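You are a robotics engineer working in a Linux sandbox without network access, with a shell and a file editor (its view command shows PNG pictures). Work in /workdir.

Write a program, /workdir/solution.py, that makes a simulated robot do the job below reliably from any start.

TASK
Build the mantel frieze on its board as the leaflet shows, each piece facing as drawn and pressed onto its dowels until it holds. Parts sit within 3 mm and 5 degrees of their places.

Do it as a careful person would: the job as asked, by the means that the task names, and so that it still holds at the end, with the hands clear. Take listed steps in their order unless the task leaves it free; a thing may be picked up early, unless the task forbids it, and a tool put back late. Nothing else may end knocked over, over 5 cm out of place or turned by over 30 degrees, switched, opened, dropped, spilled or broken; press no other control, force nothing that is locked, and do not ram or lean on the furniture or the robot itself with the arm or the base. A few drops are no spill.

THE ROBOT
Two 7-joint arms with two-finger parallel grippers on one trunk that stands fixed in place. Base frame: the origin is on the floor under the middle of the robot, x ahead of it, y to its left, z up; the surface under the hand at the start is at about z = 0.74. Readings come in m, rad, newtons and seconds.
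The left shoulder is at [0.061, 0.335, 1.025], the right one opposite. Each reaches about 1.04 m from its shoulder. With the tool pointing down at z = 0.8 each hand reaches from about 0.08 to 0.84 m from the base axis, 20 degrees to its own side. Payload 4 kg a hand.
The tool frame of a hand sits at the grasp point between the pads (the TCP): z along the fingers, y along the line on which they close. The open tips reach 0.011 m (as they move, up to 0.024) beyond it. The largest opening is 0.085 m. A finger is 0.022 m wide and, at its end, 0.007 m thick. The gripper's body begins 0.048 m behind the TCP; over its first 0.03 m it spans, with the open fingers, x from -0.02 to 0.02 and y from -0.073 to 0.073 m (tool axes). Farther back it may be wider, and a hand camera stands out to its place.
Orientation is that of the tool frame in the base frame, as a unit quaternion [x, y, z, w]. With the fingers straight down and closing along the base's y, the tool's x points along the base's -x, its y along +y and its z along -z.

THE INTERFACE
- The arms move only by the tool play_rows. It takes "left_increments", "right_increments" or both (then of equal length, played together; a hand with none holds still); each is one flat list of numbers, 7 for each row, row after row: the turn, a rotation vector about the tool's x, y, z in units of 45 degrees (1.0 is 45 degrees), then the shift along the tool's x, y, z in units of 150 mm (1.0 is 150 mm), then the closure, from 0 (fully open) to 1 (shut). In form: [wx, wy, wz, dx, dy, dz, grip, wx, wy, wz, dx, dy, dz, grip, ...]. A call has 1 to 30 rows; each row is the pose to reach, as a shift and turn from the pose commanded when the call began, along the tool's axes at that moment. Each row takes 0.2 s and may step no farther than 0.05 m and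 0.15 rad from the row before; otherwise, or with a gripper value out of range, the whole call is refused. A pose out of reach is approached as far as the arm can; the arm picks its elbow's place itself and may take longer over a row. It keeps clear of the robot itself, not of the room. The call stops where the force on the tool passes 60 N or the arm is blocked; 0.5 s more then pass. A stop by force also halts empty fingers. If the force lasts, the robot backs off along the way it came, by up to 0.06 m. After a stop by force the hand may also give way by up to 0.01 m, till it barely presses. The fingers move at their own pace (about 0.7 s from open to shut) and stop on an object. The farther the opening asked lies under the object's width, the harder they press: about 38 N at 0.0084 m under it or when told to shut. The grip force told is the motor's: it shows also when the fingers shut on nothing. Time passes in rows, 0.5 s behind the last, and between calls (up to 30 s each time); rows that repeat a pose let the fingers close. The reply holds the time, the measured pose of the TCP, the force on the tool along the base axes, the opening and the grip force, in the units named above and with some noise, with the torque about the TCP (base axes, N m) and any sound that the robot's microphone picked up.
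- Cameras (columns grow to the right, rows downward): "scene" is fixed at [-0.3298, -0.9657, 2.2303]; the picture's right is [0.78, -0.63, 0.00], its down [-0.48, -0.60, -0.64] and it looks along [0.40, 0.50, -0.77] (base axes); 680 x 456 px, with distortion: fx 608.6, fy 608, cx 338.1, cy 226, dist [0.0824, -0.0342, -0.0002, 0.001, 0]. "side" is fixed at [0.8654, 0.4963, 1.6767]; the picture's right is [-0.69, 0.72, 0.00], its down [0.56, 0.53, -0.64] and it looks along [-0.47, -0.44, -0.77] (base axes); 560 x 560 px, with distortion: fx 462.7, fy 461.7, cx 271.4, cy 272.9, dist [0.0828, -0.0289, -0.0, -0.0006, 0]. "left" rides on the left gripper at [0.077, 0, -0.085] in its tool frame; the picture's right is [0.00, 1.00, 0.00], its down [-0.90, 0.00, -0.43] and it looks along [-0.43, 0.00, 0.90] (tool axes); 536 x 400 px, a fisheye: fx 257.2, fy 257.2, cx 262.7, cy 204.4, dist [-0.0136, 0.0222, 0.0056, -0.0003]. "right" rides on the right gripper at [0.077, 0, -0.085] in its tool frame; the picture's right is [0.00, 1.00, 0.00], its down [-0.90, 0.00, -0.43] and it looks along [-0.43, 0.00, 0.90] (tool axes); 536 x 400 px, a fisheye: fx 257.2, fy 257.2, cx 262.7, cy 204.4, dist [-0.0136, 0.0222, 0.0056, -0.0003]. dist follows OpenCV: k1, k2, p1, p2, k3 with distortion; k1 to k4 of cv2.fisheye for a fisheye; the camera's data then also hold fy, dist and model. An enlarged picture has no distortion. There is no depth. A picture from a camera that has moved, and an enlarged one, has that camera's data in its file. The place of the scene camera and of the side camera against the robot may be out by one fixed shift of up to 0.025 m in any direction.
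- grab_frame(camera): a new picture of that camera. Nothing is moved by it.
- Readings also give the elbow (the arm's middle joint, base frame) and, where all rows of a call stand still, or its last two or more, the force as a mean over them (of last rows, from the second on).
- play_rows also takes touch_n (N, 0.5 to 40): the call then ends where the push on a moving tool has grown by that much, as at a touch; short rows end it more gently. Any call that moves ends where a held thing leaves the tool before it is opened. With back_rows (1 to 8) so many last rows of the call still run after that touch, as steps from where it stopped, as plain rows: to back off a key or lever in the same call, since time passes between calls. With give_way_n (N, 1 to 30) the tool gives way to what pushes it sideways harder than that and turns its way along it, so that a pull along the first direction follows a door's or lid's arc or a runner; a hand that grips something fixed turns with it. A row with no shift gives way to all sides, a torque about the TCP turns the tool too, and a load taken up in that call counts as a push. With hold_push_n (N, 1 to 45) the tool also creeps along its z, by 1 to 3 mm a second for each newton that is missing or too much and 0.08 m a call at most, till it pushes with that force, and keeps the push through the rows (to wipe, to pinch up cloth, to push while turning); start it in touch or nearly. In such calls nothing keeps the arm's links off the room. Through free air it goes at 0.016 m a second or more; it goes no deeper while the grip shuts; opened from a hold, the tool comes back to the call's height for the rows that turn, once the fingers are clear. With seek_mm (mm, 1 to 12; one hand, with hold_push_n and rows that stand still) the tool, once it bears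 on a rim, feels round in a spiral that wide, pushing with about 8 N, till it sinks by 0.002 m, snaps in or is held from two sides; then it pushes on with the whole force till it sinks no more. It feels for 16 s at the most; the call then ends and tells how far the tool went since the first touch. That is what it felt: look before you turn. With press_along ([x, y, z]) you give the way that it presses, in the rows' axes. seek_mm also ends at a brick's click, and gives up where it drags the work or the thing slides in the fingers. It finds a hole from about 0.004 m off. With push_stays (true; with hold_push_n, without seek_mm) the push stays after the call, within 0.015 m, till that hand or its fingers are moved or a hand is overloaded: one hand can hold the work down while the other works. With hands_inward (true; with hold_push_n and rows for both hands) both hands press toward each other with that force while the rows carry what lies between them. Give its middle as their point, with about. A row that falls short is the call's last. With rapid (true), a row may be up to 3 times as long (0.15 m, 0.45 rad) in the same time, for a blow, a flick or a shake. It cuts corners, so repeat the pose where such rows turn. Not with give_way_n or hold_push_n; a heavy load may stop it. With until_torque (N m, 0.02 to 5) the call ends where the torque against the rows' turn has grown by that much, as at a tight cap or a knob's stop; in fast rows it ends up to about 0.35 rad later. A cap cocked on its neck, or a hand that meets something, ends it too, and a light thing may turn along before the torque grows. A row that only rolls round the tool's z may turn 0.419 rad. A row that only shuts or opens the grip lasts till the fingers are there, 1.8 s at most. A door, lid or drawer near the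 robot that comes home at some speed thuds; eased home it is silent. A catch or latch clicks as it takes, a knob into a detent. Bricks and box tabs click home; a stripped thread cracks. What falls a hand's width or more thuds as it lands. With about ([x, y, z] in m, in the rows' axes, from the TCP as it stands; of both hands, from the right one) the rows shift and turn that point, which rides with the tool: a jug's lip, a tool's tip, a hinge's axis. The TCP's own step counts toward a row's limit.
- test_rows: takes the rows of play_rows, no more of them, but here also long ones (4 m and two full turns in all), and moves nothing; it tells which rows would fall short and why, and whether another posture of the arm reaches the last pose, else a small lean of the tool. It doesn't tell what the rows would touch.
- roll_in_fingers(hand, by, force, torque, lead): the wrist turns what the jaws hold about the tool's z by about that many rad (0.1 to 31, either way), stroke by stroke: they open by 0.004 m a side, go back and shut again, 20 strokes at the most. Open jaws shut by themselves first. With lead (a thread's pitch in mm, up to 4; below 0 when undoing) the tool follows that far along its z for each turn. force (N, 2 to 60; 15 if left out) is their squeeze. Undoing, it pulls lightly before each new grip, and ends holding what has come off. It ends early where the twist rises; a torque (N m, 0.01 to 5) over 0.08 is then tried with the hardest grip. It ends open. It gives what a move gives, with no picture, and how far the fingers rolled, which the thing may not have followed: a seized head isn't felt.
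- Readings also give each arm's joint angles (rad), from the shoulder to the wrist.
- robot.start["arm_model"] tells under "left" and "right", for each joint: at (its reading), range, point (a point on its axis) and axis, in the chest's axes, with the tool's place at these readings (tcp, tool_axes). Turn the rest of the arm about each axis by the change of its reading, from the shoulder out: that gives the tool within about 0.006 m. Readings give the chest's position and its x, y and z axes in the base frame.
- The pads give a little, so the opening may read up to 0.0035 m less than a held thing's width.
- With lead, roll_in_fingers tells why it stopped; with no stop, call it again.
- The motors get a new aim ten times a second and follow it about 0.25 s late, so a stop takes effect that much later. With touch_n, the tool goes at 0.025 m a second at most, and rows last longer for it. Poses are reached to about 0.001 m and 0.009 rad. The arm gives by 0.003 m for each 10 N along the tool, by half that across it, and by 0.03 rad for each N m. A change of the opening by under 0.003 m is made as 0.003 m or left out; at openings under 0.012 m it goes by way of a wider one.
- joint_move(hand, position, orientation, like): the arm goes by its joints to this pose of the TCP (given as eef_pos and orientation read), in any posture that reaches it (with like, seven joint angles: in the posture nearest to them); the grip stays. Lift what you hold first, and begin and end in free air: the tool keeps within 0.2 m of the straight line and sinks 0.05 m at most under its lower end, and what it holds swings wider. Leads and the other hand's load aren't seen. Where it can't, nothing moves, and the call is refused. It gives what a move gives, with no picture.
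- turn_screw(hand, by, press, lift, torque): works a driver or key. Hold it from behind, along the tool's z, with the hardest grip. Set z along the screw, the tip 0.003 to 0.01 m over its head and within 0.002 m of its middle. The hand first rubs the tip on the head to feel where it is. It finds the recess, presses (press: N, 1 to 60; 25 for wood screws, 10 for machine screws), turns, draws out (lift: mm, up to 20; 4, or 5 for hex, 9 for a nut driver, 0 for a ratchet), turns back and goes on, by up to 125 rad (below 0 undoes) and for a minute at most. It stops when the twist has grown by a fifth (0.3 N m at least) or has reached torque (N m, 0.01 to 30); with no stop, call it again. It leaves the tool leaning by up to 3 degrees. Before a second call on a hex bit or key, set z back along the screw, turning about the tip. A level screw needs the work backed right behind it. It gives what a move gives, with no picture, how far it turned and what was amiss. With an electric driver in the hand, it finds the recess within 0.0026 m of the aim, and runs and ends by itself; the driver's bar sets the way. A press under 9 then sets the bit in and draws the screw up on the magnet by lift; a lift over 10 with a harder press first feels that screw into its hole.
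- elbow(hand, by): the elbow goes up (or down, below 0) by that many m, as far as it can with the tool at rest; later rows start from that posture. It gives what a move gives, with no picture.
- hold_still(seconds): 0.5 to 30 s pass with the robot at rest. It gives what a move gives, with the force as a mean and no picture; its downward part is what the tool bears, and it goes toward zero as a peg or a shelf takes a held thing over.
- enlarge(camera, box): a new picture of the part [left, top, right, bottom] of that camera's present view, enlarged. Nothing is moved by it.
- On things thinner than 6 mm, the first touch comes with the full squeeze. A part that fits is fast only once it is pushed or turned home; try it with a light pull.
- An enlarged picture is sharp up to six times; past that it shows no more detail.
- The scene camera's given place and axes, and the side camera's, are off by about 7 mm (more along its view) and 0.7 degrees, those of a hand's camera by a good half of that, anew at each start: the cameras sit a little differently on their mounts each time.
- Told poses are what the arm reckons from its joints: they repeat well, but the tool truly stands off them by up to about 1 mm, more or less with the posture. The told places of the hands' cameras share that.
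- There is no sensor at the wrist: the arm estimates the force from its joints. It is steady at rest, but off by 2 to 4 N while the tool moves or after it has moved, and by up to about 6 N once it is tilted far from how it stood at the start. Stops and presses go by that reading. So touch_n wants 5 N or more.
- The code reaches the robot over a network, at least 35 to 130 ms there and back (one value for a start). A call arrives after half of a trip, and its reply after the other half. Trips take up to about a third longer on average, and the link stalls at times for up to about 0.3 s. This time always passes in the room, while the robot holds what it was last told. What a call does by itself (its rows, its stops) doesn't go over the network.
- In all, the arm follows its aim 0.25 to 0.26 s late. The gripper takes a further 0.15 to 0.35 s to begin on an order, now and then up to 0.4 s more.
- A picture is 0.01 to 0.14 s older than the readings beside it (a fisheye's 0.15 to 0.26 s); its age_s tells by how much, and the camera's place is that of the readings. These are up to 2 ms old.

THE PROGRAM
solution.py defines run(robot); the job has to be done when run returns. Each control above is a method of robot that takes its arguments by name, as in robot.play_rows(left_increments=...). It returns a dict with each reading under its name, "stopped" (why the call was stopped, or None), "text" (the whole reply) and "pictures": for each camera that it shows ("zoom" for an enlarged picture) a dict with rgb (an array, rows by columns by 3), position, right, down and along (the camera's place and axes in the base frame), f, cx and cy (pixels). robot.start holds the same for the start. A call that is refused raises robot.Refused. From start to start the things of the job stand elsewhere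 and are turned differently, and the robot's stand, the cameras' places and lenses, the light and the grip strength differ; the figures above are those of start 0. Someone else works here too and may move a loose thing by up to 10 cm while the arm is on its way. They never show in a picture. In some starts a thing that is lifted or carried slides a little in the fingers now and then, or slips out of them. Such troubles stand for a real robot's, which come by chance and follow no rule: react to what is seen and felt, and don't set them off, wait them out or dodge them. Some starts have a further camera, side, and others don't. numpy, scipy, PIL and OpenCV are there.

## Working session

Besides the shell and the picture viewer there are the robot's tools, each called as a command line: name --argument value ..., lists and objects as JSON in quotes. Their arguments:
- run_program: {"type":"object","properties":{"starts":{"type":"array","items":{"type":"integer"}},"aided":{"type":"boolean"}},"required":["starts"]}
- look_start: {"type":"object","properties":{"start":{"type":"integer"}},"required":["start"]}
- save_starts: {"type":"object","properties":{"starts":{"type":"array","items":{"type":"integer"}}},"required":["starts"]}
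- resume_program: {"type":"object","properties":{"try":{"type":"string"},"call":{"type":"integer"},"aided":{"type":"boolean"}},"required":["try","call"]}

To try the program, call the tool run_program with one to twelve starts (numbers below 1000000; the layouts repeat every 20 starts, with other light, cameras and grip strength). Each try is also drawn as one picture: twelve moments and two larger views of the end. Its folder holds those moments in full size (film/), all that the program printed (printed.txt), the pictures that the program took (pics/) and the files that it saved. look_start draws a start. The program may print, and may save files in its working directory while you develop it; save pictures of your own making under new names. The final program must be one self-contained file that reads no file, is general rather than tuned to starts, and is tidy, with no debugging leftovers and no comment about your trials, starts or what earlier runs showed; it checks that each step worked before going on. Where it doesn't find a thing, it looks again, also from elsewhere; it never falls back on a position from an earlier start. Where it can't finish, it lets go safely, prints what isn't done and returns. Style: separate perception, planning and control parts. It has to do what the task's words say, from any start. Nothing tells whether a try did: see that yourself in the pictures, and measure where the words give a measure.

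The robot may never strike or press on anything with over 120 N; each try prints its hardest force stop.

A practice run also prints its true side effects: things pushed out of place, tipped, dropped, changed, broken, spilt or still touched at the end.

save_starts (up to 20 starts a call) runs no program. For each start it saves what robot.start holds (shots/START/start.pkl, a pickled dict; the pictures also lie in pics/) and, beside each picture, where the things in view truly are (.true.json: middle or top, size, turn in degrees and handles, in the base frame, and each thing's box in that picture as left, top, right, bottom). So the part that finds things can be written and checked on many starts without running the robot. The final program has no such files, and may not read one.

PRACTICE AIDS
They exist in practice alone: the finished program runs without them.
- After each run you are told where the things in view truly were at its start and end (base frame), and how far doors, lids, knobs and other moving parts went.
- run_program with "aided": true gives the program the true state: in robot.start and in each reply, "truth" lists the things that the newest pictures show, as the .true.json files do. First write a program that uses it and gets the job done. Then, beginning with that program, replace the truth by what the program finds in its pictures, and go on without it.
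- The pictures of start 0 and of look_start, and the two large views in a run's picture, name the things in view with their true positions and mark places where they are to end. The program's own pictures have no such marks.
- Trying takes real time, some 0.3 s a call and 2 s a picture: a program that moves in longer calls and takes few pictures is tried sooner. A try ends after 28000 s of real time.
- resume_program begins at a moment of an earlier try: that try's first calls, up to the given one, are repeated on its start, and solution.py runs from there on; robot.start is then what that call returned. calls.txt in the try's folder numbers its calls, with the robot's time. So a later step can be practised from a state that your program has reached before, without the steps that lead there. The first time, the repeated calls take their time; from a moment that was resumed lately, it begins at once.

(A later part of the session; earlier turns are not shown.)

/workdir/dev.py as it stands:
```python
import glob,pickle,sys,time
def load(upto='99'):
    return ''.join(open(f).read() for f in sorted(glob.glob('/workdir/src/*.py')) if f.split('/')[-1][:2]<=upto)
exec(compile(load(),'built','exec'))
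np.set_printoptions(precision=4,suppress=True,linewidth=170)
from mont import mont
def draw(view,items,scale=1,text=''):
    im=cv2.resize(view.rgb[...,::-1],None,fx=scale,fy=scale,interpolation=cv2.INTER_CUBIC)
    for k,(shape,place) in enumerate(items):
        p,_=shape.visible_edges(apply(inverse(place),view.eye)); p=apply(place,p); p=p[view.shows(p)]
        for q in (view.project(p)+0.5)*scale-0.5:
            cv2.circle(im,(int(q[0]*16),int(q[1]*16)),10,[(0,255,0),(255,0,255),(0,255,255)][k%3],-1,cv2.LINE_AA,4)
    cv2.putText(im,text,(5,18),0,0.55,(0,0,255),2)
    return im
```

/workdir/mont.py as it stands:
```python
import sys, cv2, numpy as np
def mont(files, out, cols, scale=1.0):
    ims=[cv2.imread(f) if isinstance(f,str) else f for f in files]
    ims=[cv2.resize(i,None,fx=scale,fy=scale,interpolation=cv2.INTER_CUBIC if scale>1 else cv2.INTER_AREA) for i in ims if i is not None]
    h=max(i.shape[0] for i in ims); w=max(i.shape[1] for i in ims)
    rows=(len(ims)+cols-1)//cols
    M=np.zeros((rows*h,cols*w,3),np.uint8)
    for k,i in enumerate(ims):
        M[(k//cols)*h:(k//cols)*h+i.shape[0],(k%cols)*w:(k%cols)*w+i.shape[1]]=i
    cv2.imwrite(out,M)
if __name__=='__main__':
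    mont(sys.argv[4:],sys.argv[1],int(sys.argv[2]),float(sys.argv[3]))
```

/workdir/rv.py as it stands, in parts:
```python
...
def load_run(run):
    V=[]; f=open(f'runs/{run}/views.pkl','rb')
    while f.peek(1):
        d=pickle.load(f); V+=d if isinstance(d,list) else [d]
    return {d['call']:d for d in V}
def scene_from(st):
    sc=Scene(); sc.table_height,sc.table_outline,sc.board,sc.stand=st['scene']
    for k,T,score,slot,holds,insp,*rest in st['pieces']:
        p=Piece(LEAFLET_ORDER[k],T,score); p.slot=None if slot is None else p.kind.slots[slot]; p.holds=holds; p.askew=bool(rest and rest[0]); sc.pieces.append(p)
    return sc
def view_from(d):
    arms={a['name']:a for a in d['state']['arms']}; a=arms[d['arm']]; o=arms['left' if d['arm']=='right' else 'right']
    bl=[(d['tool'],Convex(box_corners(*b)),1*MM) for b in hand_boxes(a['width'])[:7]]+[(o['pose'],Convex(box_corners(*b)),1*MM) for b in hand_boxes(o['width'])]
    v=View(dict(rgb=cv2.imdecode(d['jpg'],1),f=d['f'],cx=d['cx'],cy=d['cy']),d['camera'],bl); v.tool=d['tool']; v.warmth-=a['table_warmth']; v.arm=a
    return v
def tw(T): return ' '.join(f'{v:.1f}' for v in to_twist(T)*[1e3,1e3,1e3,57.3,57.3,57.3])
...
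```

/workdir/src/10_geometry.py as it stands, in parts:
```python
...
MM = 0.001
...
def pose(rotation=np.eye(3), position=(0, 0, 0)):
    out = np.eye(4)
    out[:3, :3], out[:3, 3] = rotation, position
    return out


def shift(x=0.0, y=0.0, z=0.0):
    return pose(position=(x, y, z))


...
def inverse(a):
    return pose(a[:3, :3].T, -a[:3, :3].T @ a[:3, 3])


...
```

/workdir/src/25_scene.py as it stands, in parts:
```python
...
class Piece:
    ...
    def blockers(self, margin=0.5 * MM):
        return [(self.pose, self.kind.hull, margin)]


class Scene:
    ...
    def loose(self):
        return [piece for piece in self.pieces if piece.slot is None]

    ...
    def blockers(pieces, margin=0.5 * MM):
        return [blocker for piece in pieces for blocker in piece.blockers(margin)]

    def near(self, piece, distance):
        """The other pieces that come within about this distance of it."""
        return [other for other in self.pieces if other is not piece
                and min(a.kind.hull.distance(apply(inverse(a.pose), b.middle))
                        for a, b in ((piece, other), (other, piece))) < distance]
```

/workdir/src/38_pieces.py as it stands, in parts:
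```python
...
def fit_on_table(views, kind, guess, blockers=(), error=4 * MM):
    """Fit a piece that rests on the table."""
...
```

```bash
cd /workdir && cat src/39_fallen.py; cat hooks.py | head -150; cat rv.py | head -70
```

```text
# ======================================================================================
# Perception, part 5: a piece that has fallen, and may lie on anything at any angle
# ======================================================================================

FOUND = 0.4         # share of a shape's edges that a picture has to bear out
LEANING = 4 * MM    # a piece may lean on what seems to be this near


class EdgeMap:
    """The edges of one picture that the known scene does not explain, laid onto a level plane."""

    CELL = 1.5 * MM
    DIRECTIONS = 8
    CHANCE = 0.2        # what a wrong guess scores

    def __init__(self, view, scene, centre, radius):
        self.view = view
        self.grid, fine = (Grid(centre[:2] - radius, centre[:2] + radius, cell, centre[2])
                           for cell in (self.CELL, self.CELL / 3))
        colours = fine.lay(view, view.smooth)
        dy, dx = np.gradient(colours, axis=(0, 1))
        contrast = 2 * np.sqrt((dx ** 2 + dy ** 2).sum(2)) / (np.linalg.norm(colours, axis=2) + 60)
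        along = 0.5 * np.arctan2(2 * (dx * dy).sum(2), (dx ** 2 - dy ** 2).sum(2)) + np.pi / 2
        wood = grown(fine.lay(view, view.warmth) > 0.36, 2)
        unclear = self._known(scene, fine.shape) | ~fine.seen(view, scene.stand_blockers())
        fresh = wood & ~np.take_along_axis(unclear, self._layer(along)[None], 0)[0]
        strength, layers = (np.clip((contrast - 0.03) / 0.07, 0, 1) * fresh).astype(np.float32), []
        self.edges = strength[::3, ::3]
        for angle, mask in zip(np.arange(self.DIRECTIONS) * np.pi / self.DIRECTIONS, unclear):
            layer = np.where(mask, self.CHANCE, strength * np.cos(along - angle) ** 8).astype(np.float32)
            layer = cv2.GaussianBlur(cv2.dilate(layer, np.ones((4, 4), np.uint8)), (0, 0), 1.5)
            layers.append(layer[::3, ::3] - self.CHANCE)
        self.layers = np.array(layers)

    def _known(self, scene, size):
        """For each direction, the fine cells near such an edge of the board, a dowel or a known piece."""
        known = np.zeros((self.DIRECTIONS, *size), np.uint8)
        bodies = ([(piece.kind.shape, piece.pose) for piece in scene.pieces]
                  + [(BOARD_OUTLINE, scene.board @ shift(z=level)) for level in (0, FENCE_LEVEL * MM)])
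        for shape, place in bodies:
            cells, angles = self._trace(shape, place)
            column, row = np.clip((3 * cells).round().astype(int), 0, min(size) - 1).T
            for error in (-9 * DEG, 9 * DEG):
                known[self._layer(angles + error), row, column] = 1
        dowels = np.zeros(size, np.uint8)
        for x, y, radius in DOWELS:
            points = apply(scene.board, np.vstack([ring(circle(radius, 8) + (x, y), 2, z) for z in (0, DOWEL_HEIGHT)]))
            if self.view.shows(points, 0, scene.blockers(scene.placed)).any():
                fill(dowels, 3 * self._cells(points))
        return np.array([grown(layer | dowels, 4) for layer in known])

    def _cells(self, points):
        rays = points - self.view.eye
        level = self.view.eye + rays * (self.grid.height - self.view.eye[2]) / rays[..., 2:]
        return (level[..., :2] - self.grid.low) / self.CELL

    def _layer(self, angles):
        return np.round(angles / np.pi * self.DIRECTIONS).astype(int) % self.DIRECTIONS

    def _trace(self, shape, place):
        """The cells that the shape's visible edges fall on, and their directions there."""
        points, directions = shape.visible_edges(apply(inverse(place), self.view.eye))
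        cells = self._cells(apply(place, points))
        run = self._cells(apply(place, points + directions * MM)) - cells
        return cells, np.arctan2(run[:, 1], run[:, 0])

    def scores(self, shape, place, heights, slack):
        """How well the edges suit the shape, raised by each height and moved by up to slack cells."""
        cells, angles = self._trace(shape, place)
        parallax = np.round(self._cells(place[:3, 3] + np.outer(heights, EZ)) - self._cells(place[:3, 3])).astype(int)
        reach = slack + np.abs(parallax).max()
        column, row = np.clip(cells.round().astype(int) - reach, 0, len(self.edges) - 2 * reach - 1).T
        total = sliding_window_view(self.layers, (2 * reach + 1,) * 2, (1, 2))[self._layer(angles), row, column].sum(0)
        column, row = (parallax + reach - slack).T
        return sliding_window_view(total, (2 * slack + 1,) * 2)[row, column] / np.sqrt(len(cells) + 1)


def tumbled_attitudes(kind, outward):
    """Every way that a piece may lie, in groups that differ only a little in yaw."""
    if kind.is_long:
        downs = [-turn(EY, roll * DEG)[:3, 2] for roll in range(-130, 131, 10)]
        ways = (90, -90)[:3 - len(kind.symmetries)]
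        groups = np.arctan2(outward[1], outward[0]) + np.add.outer(ways, np.arange(-36, 37, 3)) * DEG
    else:
        steps = np.arange(200)
        z, angles = 1 - (2 * steps + 1) / 200, steps * np.pi * (3 - np.sqrt(5)) % (2 * np.pi)
        downs = np.c_[np.sqrt(1 - z ** 2) * np.cos(angles), np.sqrt(1 - z ** 2) * np.sin(angles), z]
        downs = [*downs[angles < 2 * np.pi / len(kind.symmetries)], -EZ, EZ]
        groups = np.arange(0, 360, 12).reshape(-1, 2) * DEG
    return [[turn(EZ, yaw) @ tipped_onto(down) for yaw in yaws] for down in downs for yaws in groups]


def gap_round(scene, piece):
    """The least distance, up to a centimetre, from the piece to the other things on the table."""
    body = Boxes([(np.eye(4), piece.kind.boxes)])
    return body.gaps(piece.pose[None], scene.obstacles(without=piece), 0.01)[0]


def off_rest(scene, piece):
    """How far the piece's corners are from where they would be if it lay flat on the table."""
    corners = piece.kind.hull.corners
    return np.abs(apply(piece.kind.settled(piece.pose, scene.table_height), corners) - apply(piece.pose, corners)).max()


def is_possible(scene, piece):
    """Whether the piece lies flat or leans on something, and keeps out of all other things."""
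    points = np.vstack([piece.outline_points(), piece.middle])
    solids = [(other.pose, solid) for other in scene.near(piece, 0.08) for solid in other.kind.shape.solids]
    solids += [(scene.board, Convex(box_corners(*box))) for box in (BOARD_BOX, *FENCE_BOXES)]
    return (points[:, 2].min() > scene.table_height - 3 * MM
            and (off_rest(scene, piece) < 5 * MM or gap_round(scene, piece) < LEANING)
            and all(solid.distance(apply(inverse(place), points)).min() > -2.5 * MM for place, solid in solids))


def fit_freely(scene, views, piece, error, about):
    """Fit a piece that need not lie level; its turns are taken about the given point."""
    scale = min(np.linalg.norm(view.eye - about) / view.f for view in views)
    reach = int(np.clip(1.3 * error / scale, 4, 26))
    return fit_shape(views, piece.kind.shape, piece.pose, [error] * 3 + [error / 0.025] * 3,
                     [r for r in (reach, reach, 2 * reach // 3, reach // 3) if r > 3] + [3, 3], shift(*about),
                     scene.blockers(scene.near(piece, 0.08)), 400)


def likely_poses(maps, kind, centre, outward, slack):
    """Poses that suit the edges near the centre, the best first, each with the point that was laid there:
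    the middle of a small piece, or the outer end of a strip."""
    heights, guesses = maps[0].grid.height - centre[2] + np.arange(-20, 41, 4) * MM, []
    points = {end: kind.middle + kind.is_long * 0.19 * end * EY for end in (1, -1)}
    shapes = {end: kind.shape.thinned(point, 0.07, 260) for end, point in points.items()}
    for group in tumbled_attitudes(kind, outward):
        end = 1 if group[0][:3, 1] @ outward > 0 else -1
        totals = np.array([sum(each.scores(shapes[end], shift(*centre) @ attitude, heights, slack) for each in maps)
                           for attitude in group])
        best, level, row, column = np.unravel_index(totals.argmax(), totals.shape)
        point = centre + ((column - slack) * EdgeMap.CELL, (row - slack) * EdgeMap.CELL, heights[level])
        guesses.append((totals.max(), shift(*point) @ group[best] @ shift(*-points[end]), point))
    return [guess[1:] for guess in sorted(guesses, key=lambda guess: -guess[0])]


def strip_merit(views, kind, fit):
    """How well the pictures bear out the fit of a strip, above all at its end face."""
    slides = np.array(list(itertools.product(np.arange(-3, 4) * 0.5 * MM, repeat=3)))
    return np.mean([match_end_face(view, kind, fit.pose, slides)[0] for view in views]) + 0.3 * fit.support


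def search_window(scene, maps, kind, centre, outward):
    """The best fit of a piece of this kind near the centre, or None."""
    slacks, count, spacing = ((50, 18), 30, 5 * DEG) if kind.is_long else ((22, 10), 25, 20 * DEG)
    for slack in slacks:
        guesses = likely_poses(maps, kind, centre, outward, slack)
        centre = np.median([point for _, point in guesses[:7]], 0)
    views, fits = [each.view for each in maps], []
    for _ in range(min(count, len(guesses))):
        place, point = guesses[0]
        guesses = [guess for guess in guesses if turn_between(place, guess[0]) > spacing] or guesses
        fit = fit_freely(scene, views, Piece(kind, place), 4 * MM, point)
        piece = Piece(kind, fit.pose)
        if off_rest(scene, piece) < 12 * MM:
            flat = fit_on_table(views, kind, kind.settled(fit.pose, scene.table_height),
                                scene.blockers(scene.near(piece, 0.08)), 2 * MM)
            fit = flat if flat.support > 0.93 * fit.support else fit
        if is_possible(scene, Piece(kind, fit.pose)):
            fits.append(fit)
    return max(fits, key=lambda fit: strip_merit(views, kind, fit) if kind.is_long else fit.evidence, default=None)


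def find_fallen(scene, views, kind, point, outward=EY):
    """A piece of this kind, in any pose near the point (for a strip: its outer end), or None."""
    centre = np.r_[point[:2], scene.table_height + 0.025]
    maps = [EdgeMap(view, scene, centre, 0.24) for view in views]
    places = maps[0].grid.points
    distance = np.linalg.norm(places - centre, axis=2)
    busy = cv2.GaussianBlur(sum(each.edges for each in maps), (0, 0), 10) * (distance < 0.14)
    for _ in range(1 if kind.is_long else 3):
        spot = centre if kind.is_long else places.reshape(-1, 3)[busy.argmax()]
        fit = search_window(scene, maps, kind, spot, outward)
        if fit and fit.support > FOUND + 0.15 and fit.evidence > 0.2 * kind.is_long:
            return Piece(kind, fit.pose, fit.evidence)
        busy[np.linalg.norm(places - spot, axis=2) < 0.04] = 0
    return None




# ---------------- development only ----------------
import pickle,time,os,traceback
np.set_printoptions(precision=4,suppress=True,linewidth=170)
def tw(T): return ' '.join(f'{v:.1f}' for v in to_twist(T)*[1e3,1e3,1e3,57.3,57.3,57.3])
class Counter:
    def __init__(s,robot): s.r=robot; s.n=0; s.start=robot.start; s.Refused=robot.Refused; s.last=robot.start; s.truth=None
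    def __getattr__(s,k):
        def f(**a):
            r=getattr(s.r,k)(**a); s.n+=1
            if 'time' in r and 'left_eef_pos' in r: s.last=r
            if r.get('stopped') or r.get('heard'): log('   !',str(r.get('stopped')).replace('the force on the tool changed by as much as was asked; the commanded pose now lies on the row\'s line, as far along as the tool got','touch'),r.get('heard'))
            if k=='joint_move': log('   joint_move',a['hand'],r[a['hand']+'_joint angles'])
            return r
        return f
T0=time.time(); ROBOT=None; VIEWS=[]
def log(*a):
    with open('log.txt','a') as f: print(f'[{ROBOT.n} {ROBOT.last["time"]:.0f}s {time.time()-T0:.0f}]',*a,file=f)
def hook(owner,name,after=None,before=None):
    old=owner[name] if isinstance(owner,dict) else getattr(owner,name)
    def new(*a,**k):
        if before: before(*a,**k)
        r=old(*a,**k)
        if after: after(r,*a,**k)
        return r
    owner.__setitem__(name,new) if isinstance(owner,dict) else setattr(owner,name,new)
G=globals()
def ki(k): return LEAFLET_ORDER.index(k)
def rest_i(p): return [i for i,r in enumerate(p.kind.rests) if any(np.allclose(r@s,p.kind.nearest_rest(p.pose)) for s in p.kind.symmetries)][0]
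def pname(p): return f'{p.kind.name[:4]}{rest_i(p)}({p.middle[0]:.3f},{p.middle[1]:.3f},{heading(p.pose@inverse(p.kind.nearest_rest(p.pose)))/DEG:.0f}) {p.score:.2f}'+(f' ASKEW z{p.middle[2]:.3f} up{p.pose[2,:3].round(2)}' if p.askew else '')
def state(job):
    sc=job.scene
    return dict(scene=(sc.table_height,sc.table_outline,sc.board,sc.stand),focus=job.focus,
        pieces=[(ki(p.kind),p.pose,p.score,None if p.slot is None else [i for i,s in enumerate(p.kind.slots) if s is p.slot][0],p.holds,p.inspected,p.askew) for p in sc.pieces],
        arms=[{k:v for k,v in a.__dict__.items() if k not in('reach','load','lens','home')} for a in job.body.arms])
def restore(job,st):
    sc=job.scene; sc.table_height,sc.table_outline,sc.board,sc.stand=st['scene']; job.focus=st['focus']
    for k,T,score,slot,holds,insp,*rest in st['pieces']:
        p=Piece(LEAFLET_ORDER[k],T,score); p.slot=None if slot is None else p.kind.slots[slot]; p.holds,p.inspected=holds,insp; p.askew=bool(rest and rest[0]); sc.pieces.append(p)
    for a,d in zip(job.body.arms,st['arms']): d.pop('home',0); a.__dict__.update(d)
def on_look(v,body,arm,*a,**k):
    v.call=ROBOT.n; VIEWS.append(dict(call=ROBOT.n,arm=arm.name,state=state(JOB),camera=v.camera,tool=v.tool,f=v.f,cx=v.centre[0],cy=v.centre[1],jpg=cv2.imencode('.png',v.rgb,[cv2.IMWRITE_PNG_COMPRESSION,1])[1],load=[JOB.scene.pieces.index(x.load) if x.load else None for x in body.arms]))
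    with open('views.pkl','ab') as f: pickle.dump(VIEWS.pop(),f)
hook(Body,'look',on_look)
hook(G,'solve_mount',lambda r,views,fits,m,b: log('mount',tw(inverse(m)@r[0]),'board',tw(r[1]),f'rms {r[2]:.2f}',[len(f.matches[0].points)//2 for f in fits]))
hook(G,'refresh',lambda r,sc,*a,**k: log('refresh',[sum(p.kind is k for p in sc.loose) for k in LEAFLET_ORDER],', '.join(map(pname,r))))
LAST={}
hook(G,'read_profile',lambda r,p,*a: log('profile',pname(p),f'share {r:.2f}'))
hook(G,'fit_on_table',lambda r,*a,**k: LAST.update(fit=r))
hook(G,'fit_freely',lambda r,*a,**k: LAST.update(fit=r))
hook(G,'search_window',lambda r,sc,maps,kind,c,*a: log('  window',c,r and f'{r.support:.2f} {r.evidence:.3f} {tw(r.pose)}'))
hook(G,'search',lambda r,sc,views,kind,point,rad,outward: log('SEARCH',[v.call for v in views],ki(kind),tuple(point.round(3).tolist()),tuple(outward.round(2).tolist()),'->',r and pname(r)))
hook(G,'track',lambda r,sc,v,p: log('track',r,f'{LAST["fit"].support:.2f}',tw(inverse(LAST['p'])@LAST['fit'].pose)),lambda sc,v,p: LAST.update(p=p.pose))
hook(G,'board_in_view',lambda r,sc,v,guess,focus,*a,**k: LAST.update(b=LAST.get('b','')+' B '+tw(shift(*-focus)@r@inverse(guess)@shift(*focus))))
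def on_held(r,sc,views,p,tool,search):
    d=inverse(sc.board)@r.pose; s=min(p.kind.slots,key=lambda s:abs(s[1,3]-d[1,3])); d=min((inverse(s)@d@y for y in p.kind.symmetries),key=lambda d:abs(heading(d)))
    slide=inverse(tool)@r.pose@inverse(p.pose)@tool
    if np.linalg.norm(slide[:3,3])>3*MM or turn_between(np.eye(4),slide)>3.5*DEG: SLIDES.append(ROBOT.n)
    log(f'  held {r.support:.2f} slide',tw(slide),'| at',tw(d),'|',LAST.pop('b',''))
hook(G,'locate_held',on_held)
hook(Planner,'next_move',lambda m,pl,p: m and log(f'MOVE {p.kind.name} {m.arm.name} w{m.width*1e3:.0f} tilt {tilt_of(m.start@m.hold)/DEG:.0f}/{tilt_of(m.goal@m.hold)/DEG:.0f}', 'to',m.goal[:3,3].round(3),'slot' if m.slot is not None else 'stage','q',m.arm.joints[:3]))
def on_play(r,body,arm,path,pressing=False,**k):
    m=to_twist(inverse(path[-1])@arm.pose)
    if r and not pressing and len(path)>6 and (np.linalg.norm(m[:3])>4*MM or np.linalg.norm(m[3:])>2*DEG):
        log('   MISS',arm.name,tw(inverse(path[-1])@arm.pose),'goal',path[-1][:3,3],'z',path[-1][:3,2],'x',path[-1][:3,0],'post',np.array(arm.reach.posture(path[-1])),'q',arm.joints,ROBOT.last['text'][:220].replace('\n',' | '))
hook(Body,'play',on_play)
def on_glide(r,body,arm,path,pressing=False,**k):
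    if pressing and len(path)>1: LAST['push']=LAST.get('push','')+f' {arm.pose[2,3]*1e3:.1f}:{arm.force[0]:.0f},{arm.force[1]:.0f},{arm.force[2]:.0f}'
hook(Body,'play',on_glide)
hook(Handler,'push',lambda r,h,arm,tool: log('  push','snap' in h.body.sounds,arm.name,f'tilt {tilt_of(tool)/DEG:.0f} z0 {tool[2,3]*1e3:.1f}',LAST.pop('push','')))
hook(Handler,'slide_on',lambda r,h,arm,goal: log('  slide',LAST['push'].count(':')>1 and (STUCK.append(ROBOT.n) or 'STUCK') or '',LAST.pop('push','')),lambda h,arm,goal: LAST.pop('push',''))
hook(G,'board_rise',lambda r,*a: (log(f'  board rise {r*1e3:.1f}'),SETBACKS.append((ROBOT.n,f'redo {r*1e3:.0f}'))))
hook(Planner,'move_aside',lambda m,pl,p,c: log('ASIDE',pname(p),m and (m.arm.name,m.goal[:3,3].round(3),round(heading(m.goal)/DEG))))
STUCK=[]
hook(Planner,'drag',lambda r,pl,p: (log('DRAG',pname(p),r and (r[0].name,tw(r[1]),tw(r[2]))),SETBACKS.append((ROBOT.n,'drag'))))
hook(Handler,'drag',lambda r,h,p: log('  dragged',LAST.pop('push','')))
hook(Planner,'handover',lambda m,pl,p: log('HANDOVER',pname(p),m and (m.arm.name,f'w{m.width*1e3:.0f}/{m.onward.width*1e3:.0f}',tw(m.goal),'holds',tw(m.hold),'|',tw(m.onward.hold),'to',tw(m.onward.goal))))
hook(Handler,'grasp',lambda r,h,arm,*a: h.body.other(arm).load and log('  both hold',arm.width,arm.force,h.body.other(arm).force))
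hook(Handler,'release',before=lambda h,arm: log('  release',LAST.pop('push','')))
hook(Handler,'pick',lambda r,h,m: log(f'  picked w{m.arm.width*1e3:.1f}',m.arm.force))
def checkpoint(job,kind):
    pickle.dump(state(job),open(f'state{ROBOT.n}.pkl','wb')); log('== checkpoint',kind.name)
hook(Job,'move_one',before=checkpoint)
hook(Scout,'take_bearings',lambda r,s,*a: SETBACKS.append(''.join(str(sum(p.kind is k for p in s.scene.loose)) for k in LEAFLET_ORDER)))
hook(Scout,'survey_again',lambda r,s,*a: SETBACKS.append((ROBOT.n,'survey')))
SETBACKS=[]; SLIDES=[]
def short(t): return t.replace('the ','').replace(' of fingers','')[:60]
hook(Setback,'__init__',lambda r,s,*a: (log('SETBACK',*a),SETBACKS.append((ROBOT.n,short(str(a[0]))))))
hook(GiveUp,'__init__',lambda r,s,*a: (log('GIVEUP',*a),SETBACKS.append((ROBOT.n,'GIVEUP',short(str(a[0]))))))
RESUME=None; DROPS=0; DROP_KINDS=range(7); STOP=None; TIMES=1; ROLL=(0,0); WHEN=(0.2,1)
def dropping_carry(self,arm,goal,old=Handler.carry):
    k=ki(arm.load.kind); key=('dropped',len(self.scene.placed))
    if k in DROP_KINDS and RNG.random()<DROPS and LAST.get(key,0)<TIMES and np.abs((inverse(self.scene.board)@goal)[:2,3]).max()<0.2 and abs((inverse(self.scene.board)@goal)[0,3])<0.085 and goal[2,2]>0.99:
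        LAST[key]=LAST.get(key,0)+1
        path=self.planner.route(arm,goal@arm.hold); n=max(2,int(len(path)*RNG.uniform(*WHEN)))
        if ROLL[1]:
            self.body.play(arm,path[:n]); P=arm.aim@inverse(arm.hold); m=apply(P,arm.load.kind.middle); a=RNG.uniform(*ROLL)*DEG*RNG.choice([-1,1])
            R=shift(*m)@turn(P[:3,1],a)@shift(*-m)@arm.aim; low=Boxes([(np.eye(4),hand_boxes(arm.width+0.02))]).lowest(R[None])[0]
            R=shift(z=max(0,self.scene.table_height+0.06-low))@R; self.body.glide(arm,R); path=[R]*8; n=4
        self.body.play(arm,path[:max(n-3,1)]); piece,arm.load=arm.load,None
        part=path[max(n-3,1):n+3]; part=straight(arm.aim,part[0],0.045)+part[1:]; rows=np.reshape(arm.rows(part),(-1,7)); rows[1:,6]=max(0,1-(arm.width+0.02)/MAX_OPENING)
        self.body._move(arm,part[-1],False,'play_rows',**{arm.name+'_increments':rows.ravel().tolist()})
        piece.pose=arm.pose@inverse(arm.hold); arm.opening=arm.width+0.008; self.body.glide(arm,shift(z=0.03)@arm.aim)
        raise Setback('TEST DROP '+piece.kind.name[:4])
    old(self,arm,goal)
def on_route(rows,pl,arm,goal):
    body=Boxes([(np.eye(4),hand_boxes(arm.width))]+([(inverse(arm.hold),arm.load.kind.boxes)] if arm.load else []))
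    g=body.gaps(np.array(rows),pl.scene.obstacles(arm.load),0.01)
    if g.min()<0.002: log('   ROUTE gap',(g*1e3).round().astype(int)); SETBACKS.append((ROBOT.n,f'gap {g.min()*1e3:.0f}')) if g[2:-2].size and g[2:-2].min()<0 else 0
hook(Planner,'route',on_route)
Handler.carry=dropping_carry
def run(robot):
    global ROBOT,JOB,RNG
    ROBOT=Counter(robot); RNG=np.random.default_rng()
    if RESUME:
        first=pickle.load(open(f'/workdir/runs/{RESUME[0]}/start.pkl','rb')); ROBOT.start=first; ROBOT.n=RESUME[1]
    pickle.dump(dict(ROBOT.start),open('start.pkl','wb'))
    JOB=Job(ROBOT)
    if RESUME: restore(JOB,pickle.load(open(f'/workdir/runs/{RESUME[0]}/state{RESUME[1]}.pkl','rb')))
    if STOP: JOB.missing=lambda old=JOB.missing: old() if len(old())>18-STOP else []
    try:
        try: JOB.build()
        except GiveUp: pass
        JOB.clear_hands()
    except Exception as e: print(traceback.format_exc()[-2500:]); SETBACKS.append(('CRASH',repr(e)))
    print(f'{time.time()-T0:.0f}s END',sum(p.holds for p in JOB.scene.pieces),'hold;',SETBACKS,'slides',SLIDES,'stuck',STUCK)
from dev import *
def load_run(run):
    V=[]; f=open(f'runs/{run}/views.pkl','rb')
    while f.peek(1):
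        d=pickle.load(f); V+=d if isinstance(d,list) else [d]
    return {d['call']:d for d in V}
def scene_from(st):
    sc=Scene(); sc.table_height,sc.table_outline,sc.board,sc.stand=st['scene']
    for k,T,score,slot,holds,insp,*rest in st['pieces']:
        p=Piece(LEAFLET_ORDER[k],T,score); p.slot=None if slot is None else p.kind.slots[slot]; p.holds=holds; p.askew=bool(rest and rest[0]); sc.pieces.append(p)
    return sc
def view_from(d):
    arms={a['name']:a for a in d['state']['arms']}; a=arms[d['arm']]; o=arms['left' if d['arm']=='right' else 'right']
    bl=[(d['tool'],Convex(box_corners(*b)),1*MM) for b in hand_boxes(a['width'])[:7]]+[(o['pose'],Convex(box_corners(*b)),1*MM) for b in hand_boxes(o['width'])]
    v=View(dict(rgb=cv2.imdecode(d['jpg'],1),f=d['f'],cx=d['cx'],cy=d['cy']),d['camera'],bl); v.tool=d['tool']; v.warmth-=a['table_warmth']; v.arm=a
    return v
def tw(T): return ' '.join(f'{v:.1f}' for v in to_twist(T)*[1e3,1e3,1e3,57.3,57.3,57.3])
if __name__=='__main__':
    R=load_run(sys.argv[1]); ims=[]
    for c in eval(sys.argv[2]):
        d=R[c]; v=view_from(d); sc=scene_from(d['state'])
        ims.append(draw(v,[(p.kind.shape,p.pose) for p in sc.pieces] if len(sys.argv)>3 else [],text=str(c)))
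    mont(ims,'v/a.png',min(3,len(ims)),1 if len(ims)<7 else 0.8)
```

```bash
cd /workdir && cat dev.py; python3 rv.py 029_start34 "[810,823,836]" 1
```

```text
import glob,pickle,sys,time
def load(upto='99'):
    return ''.join(open(f).read() for f in sorted(glob.glob('/workdir/src/*.py')) if f.split('/')[-1][:2]<=upto)
exec(compile(load(),'built','exec'))
np.set_printoptions(precision=4,suppress=True,linewidth=170)
from mont import mont
def draw(view,items,scale=1,text=''):
    im=cv2.resize(view.rgb[...,::-1],None,fx=scale,fy=scale,interpolation=cv2.INTER_CUBIC)
    for k,(shape,place) in enumerate(items):
        p,_=shape.visible_edges(apply(inverse(place),view.eye)); p=apply(place,p); p=p[view.shows(p)]
        for q in (view.project(p)+0.5)*scale-0.5:
            cv2.circle(im,(int(q[0]*16),int(q[1]*16)),10,[(0,255,0),(255,0,255),(0,255,255)][k%3],-1,cv2.LINE_AA,4)
    cv2.putText(im,text,(5,18),0,0.55,(0,0,255),2)
    return im
```

View /workdir/v/a.png

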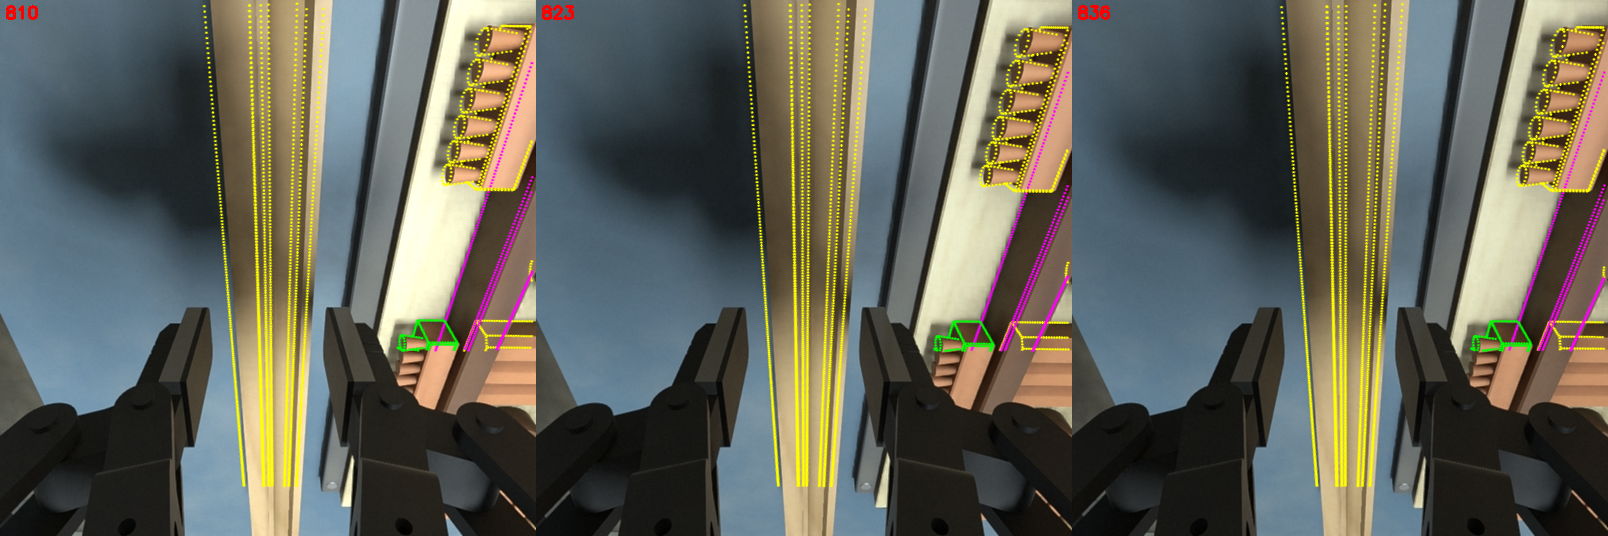

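```bash
cd /workdir && cat > t34.py <<'E'
from rv import *
R=load_run('029_start34'); ims=[]
for c in (810,823,836):
    d=R[c]; v=view_from(d); sc=scene_from(d['state']); p=sc.loose[0]
    best=None
    for dx in (0,1.5,-1.5,3,-3):
        f=fit_on_table([v],p.kind,p.pose@shift(dx*MM),sc.blockers(sc.near(p,0.08)),3*MM)
        print(c,dx,f'{f.support:.2f}',tw(inverse(p.pose)@f.pose))
        if best is None or f.support>best.support: best=f
    ims.append(draw(v,[(p.kind.shape,best.pose)],text=str(c)))
mont(ims,'v/a.png',3,1)
E
python3 t34.py; grep -h " track " runs/02[6-9]*/log.txt runs/02[6-9]*/printed.txt | awk '{print $5,$6}' | sort | uniq -c | head -30
```

```text
810 0 0.35 0.2 0.0 -0.7 0.0 -0.1 0.2
810 1.5 0.84 2.2 0.0 0.6 0.0 0.0 0.2
810 -1.5 0.34 0.1 0.0 -0.6 0.0 -0.1 0.3
810 3 0.84 2.2 0.0 0.6 0.0 0.0 0.2
810 -3 0.14 -3.0 0.0 0.1 0.0 0.0 -0.6
823 0 0.35 -0.0 0.0 -0.5 0.0 -0.1 0.3
823 1.5 0.84 2.1 0.0 0.6 0.0 0.0 0.2
823 -1.5 0.35 -0.0 0.0 -0.5 0.0 -0.1 0.3
823 3 0.84 2.1 0.0 0.6 0.0 0.0 0.2
823 -3 0.17 -2.0 -0.0 0.4 -0.1 0.1 0.1
836 0 0.42 1.2 0.0 0.4 -0.0 0.0 -0.3
836 1.5 0.85 1.7 0.0 0.7 0.0 0.0 0.2
836 -1.5 0.35 -0.3 0.0 -0.7 0.0 -0.1 0.2
836 3 0.85 1.7 0.0 0.7 0.0 0.0 0.2
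836 -3 0.19 -2.3 -0.0 0.3 -0.0 0.0 0.2
      1 False 0.01
      1 False 0.04
      2 False 0.05
      2 False 0.35
      1 True 0.42
      1 True 0.49
      2 True 0.57
      1 True 0.59
      1 True 0.61
      2 True 0.62
      2 True 0.63
      2 True 0.64
      2 True 0.65
      1 True 0.66
      2 True 0.67
      1 True 0.68
      1 True 0.69
      2 True 0.70
      2 True 0.71
      7 True 0.73
      3 True 0.74
     10 True 0.75
      9 True 0.76
     13 True 0.77
     12 True 0.78
     11 True 0.79
      9 True 0.80
     12 True 0.81
     12 True 0.82
     13 True 0.83
```

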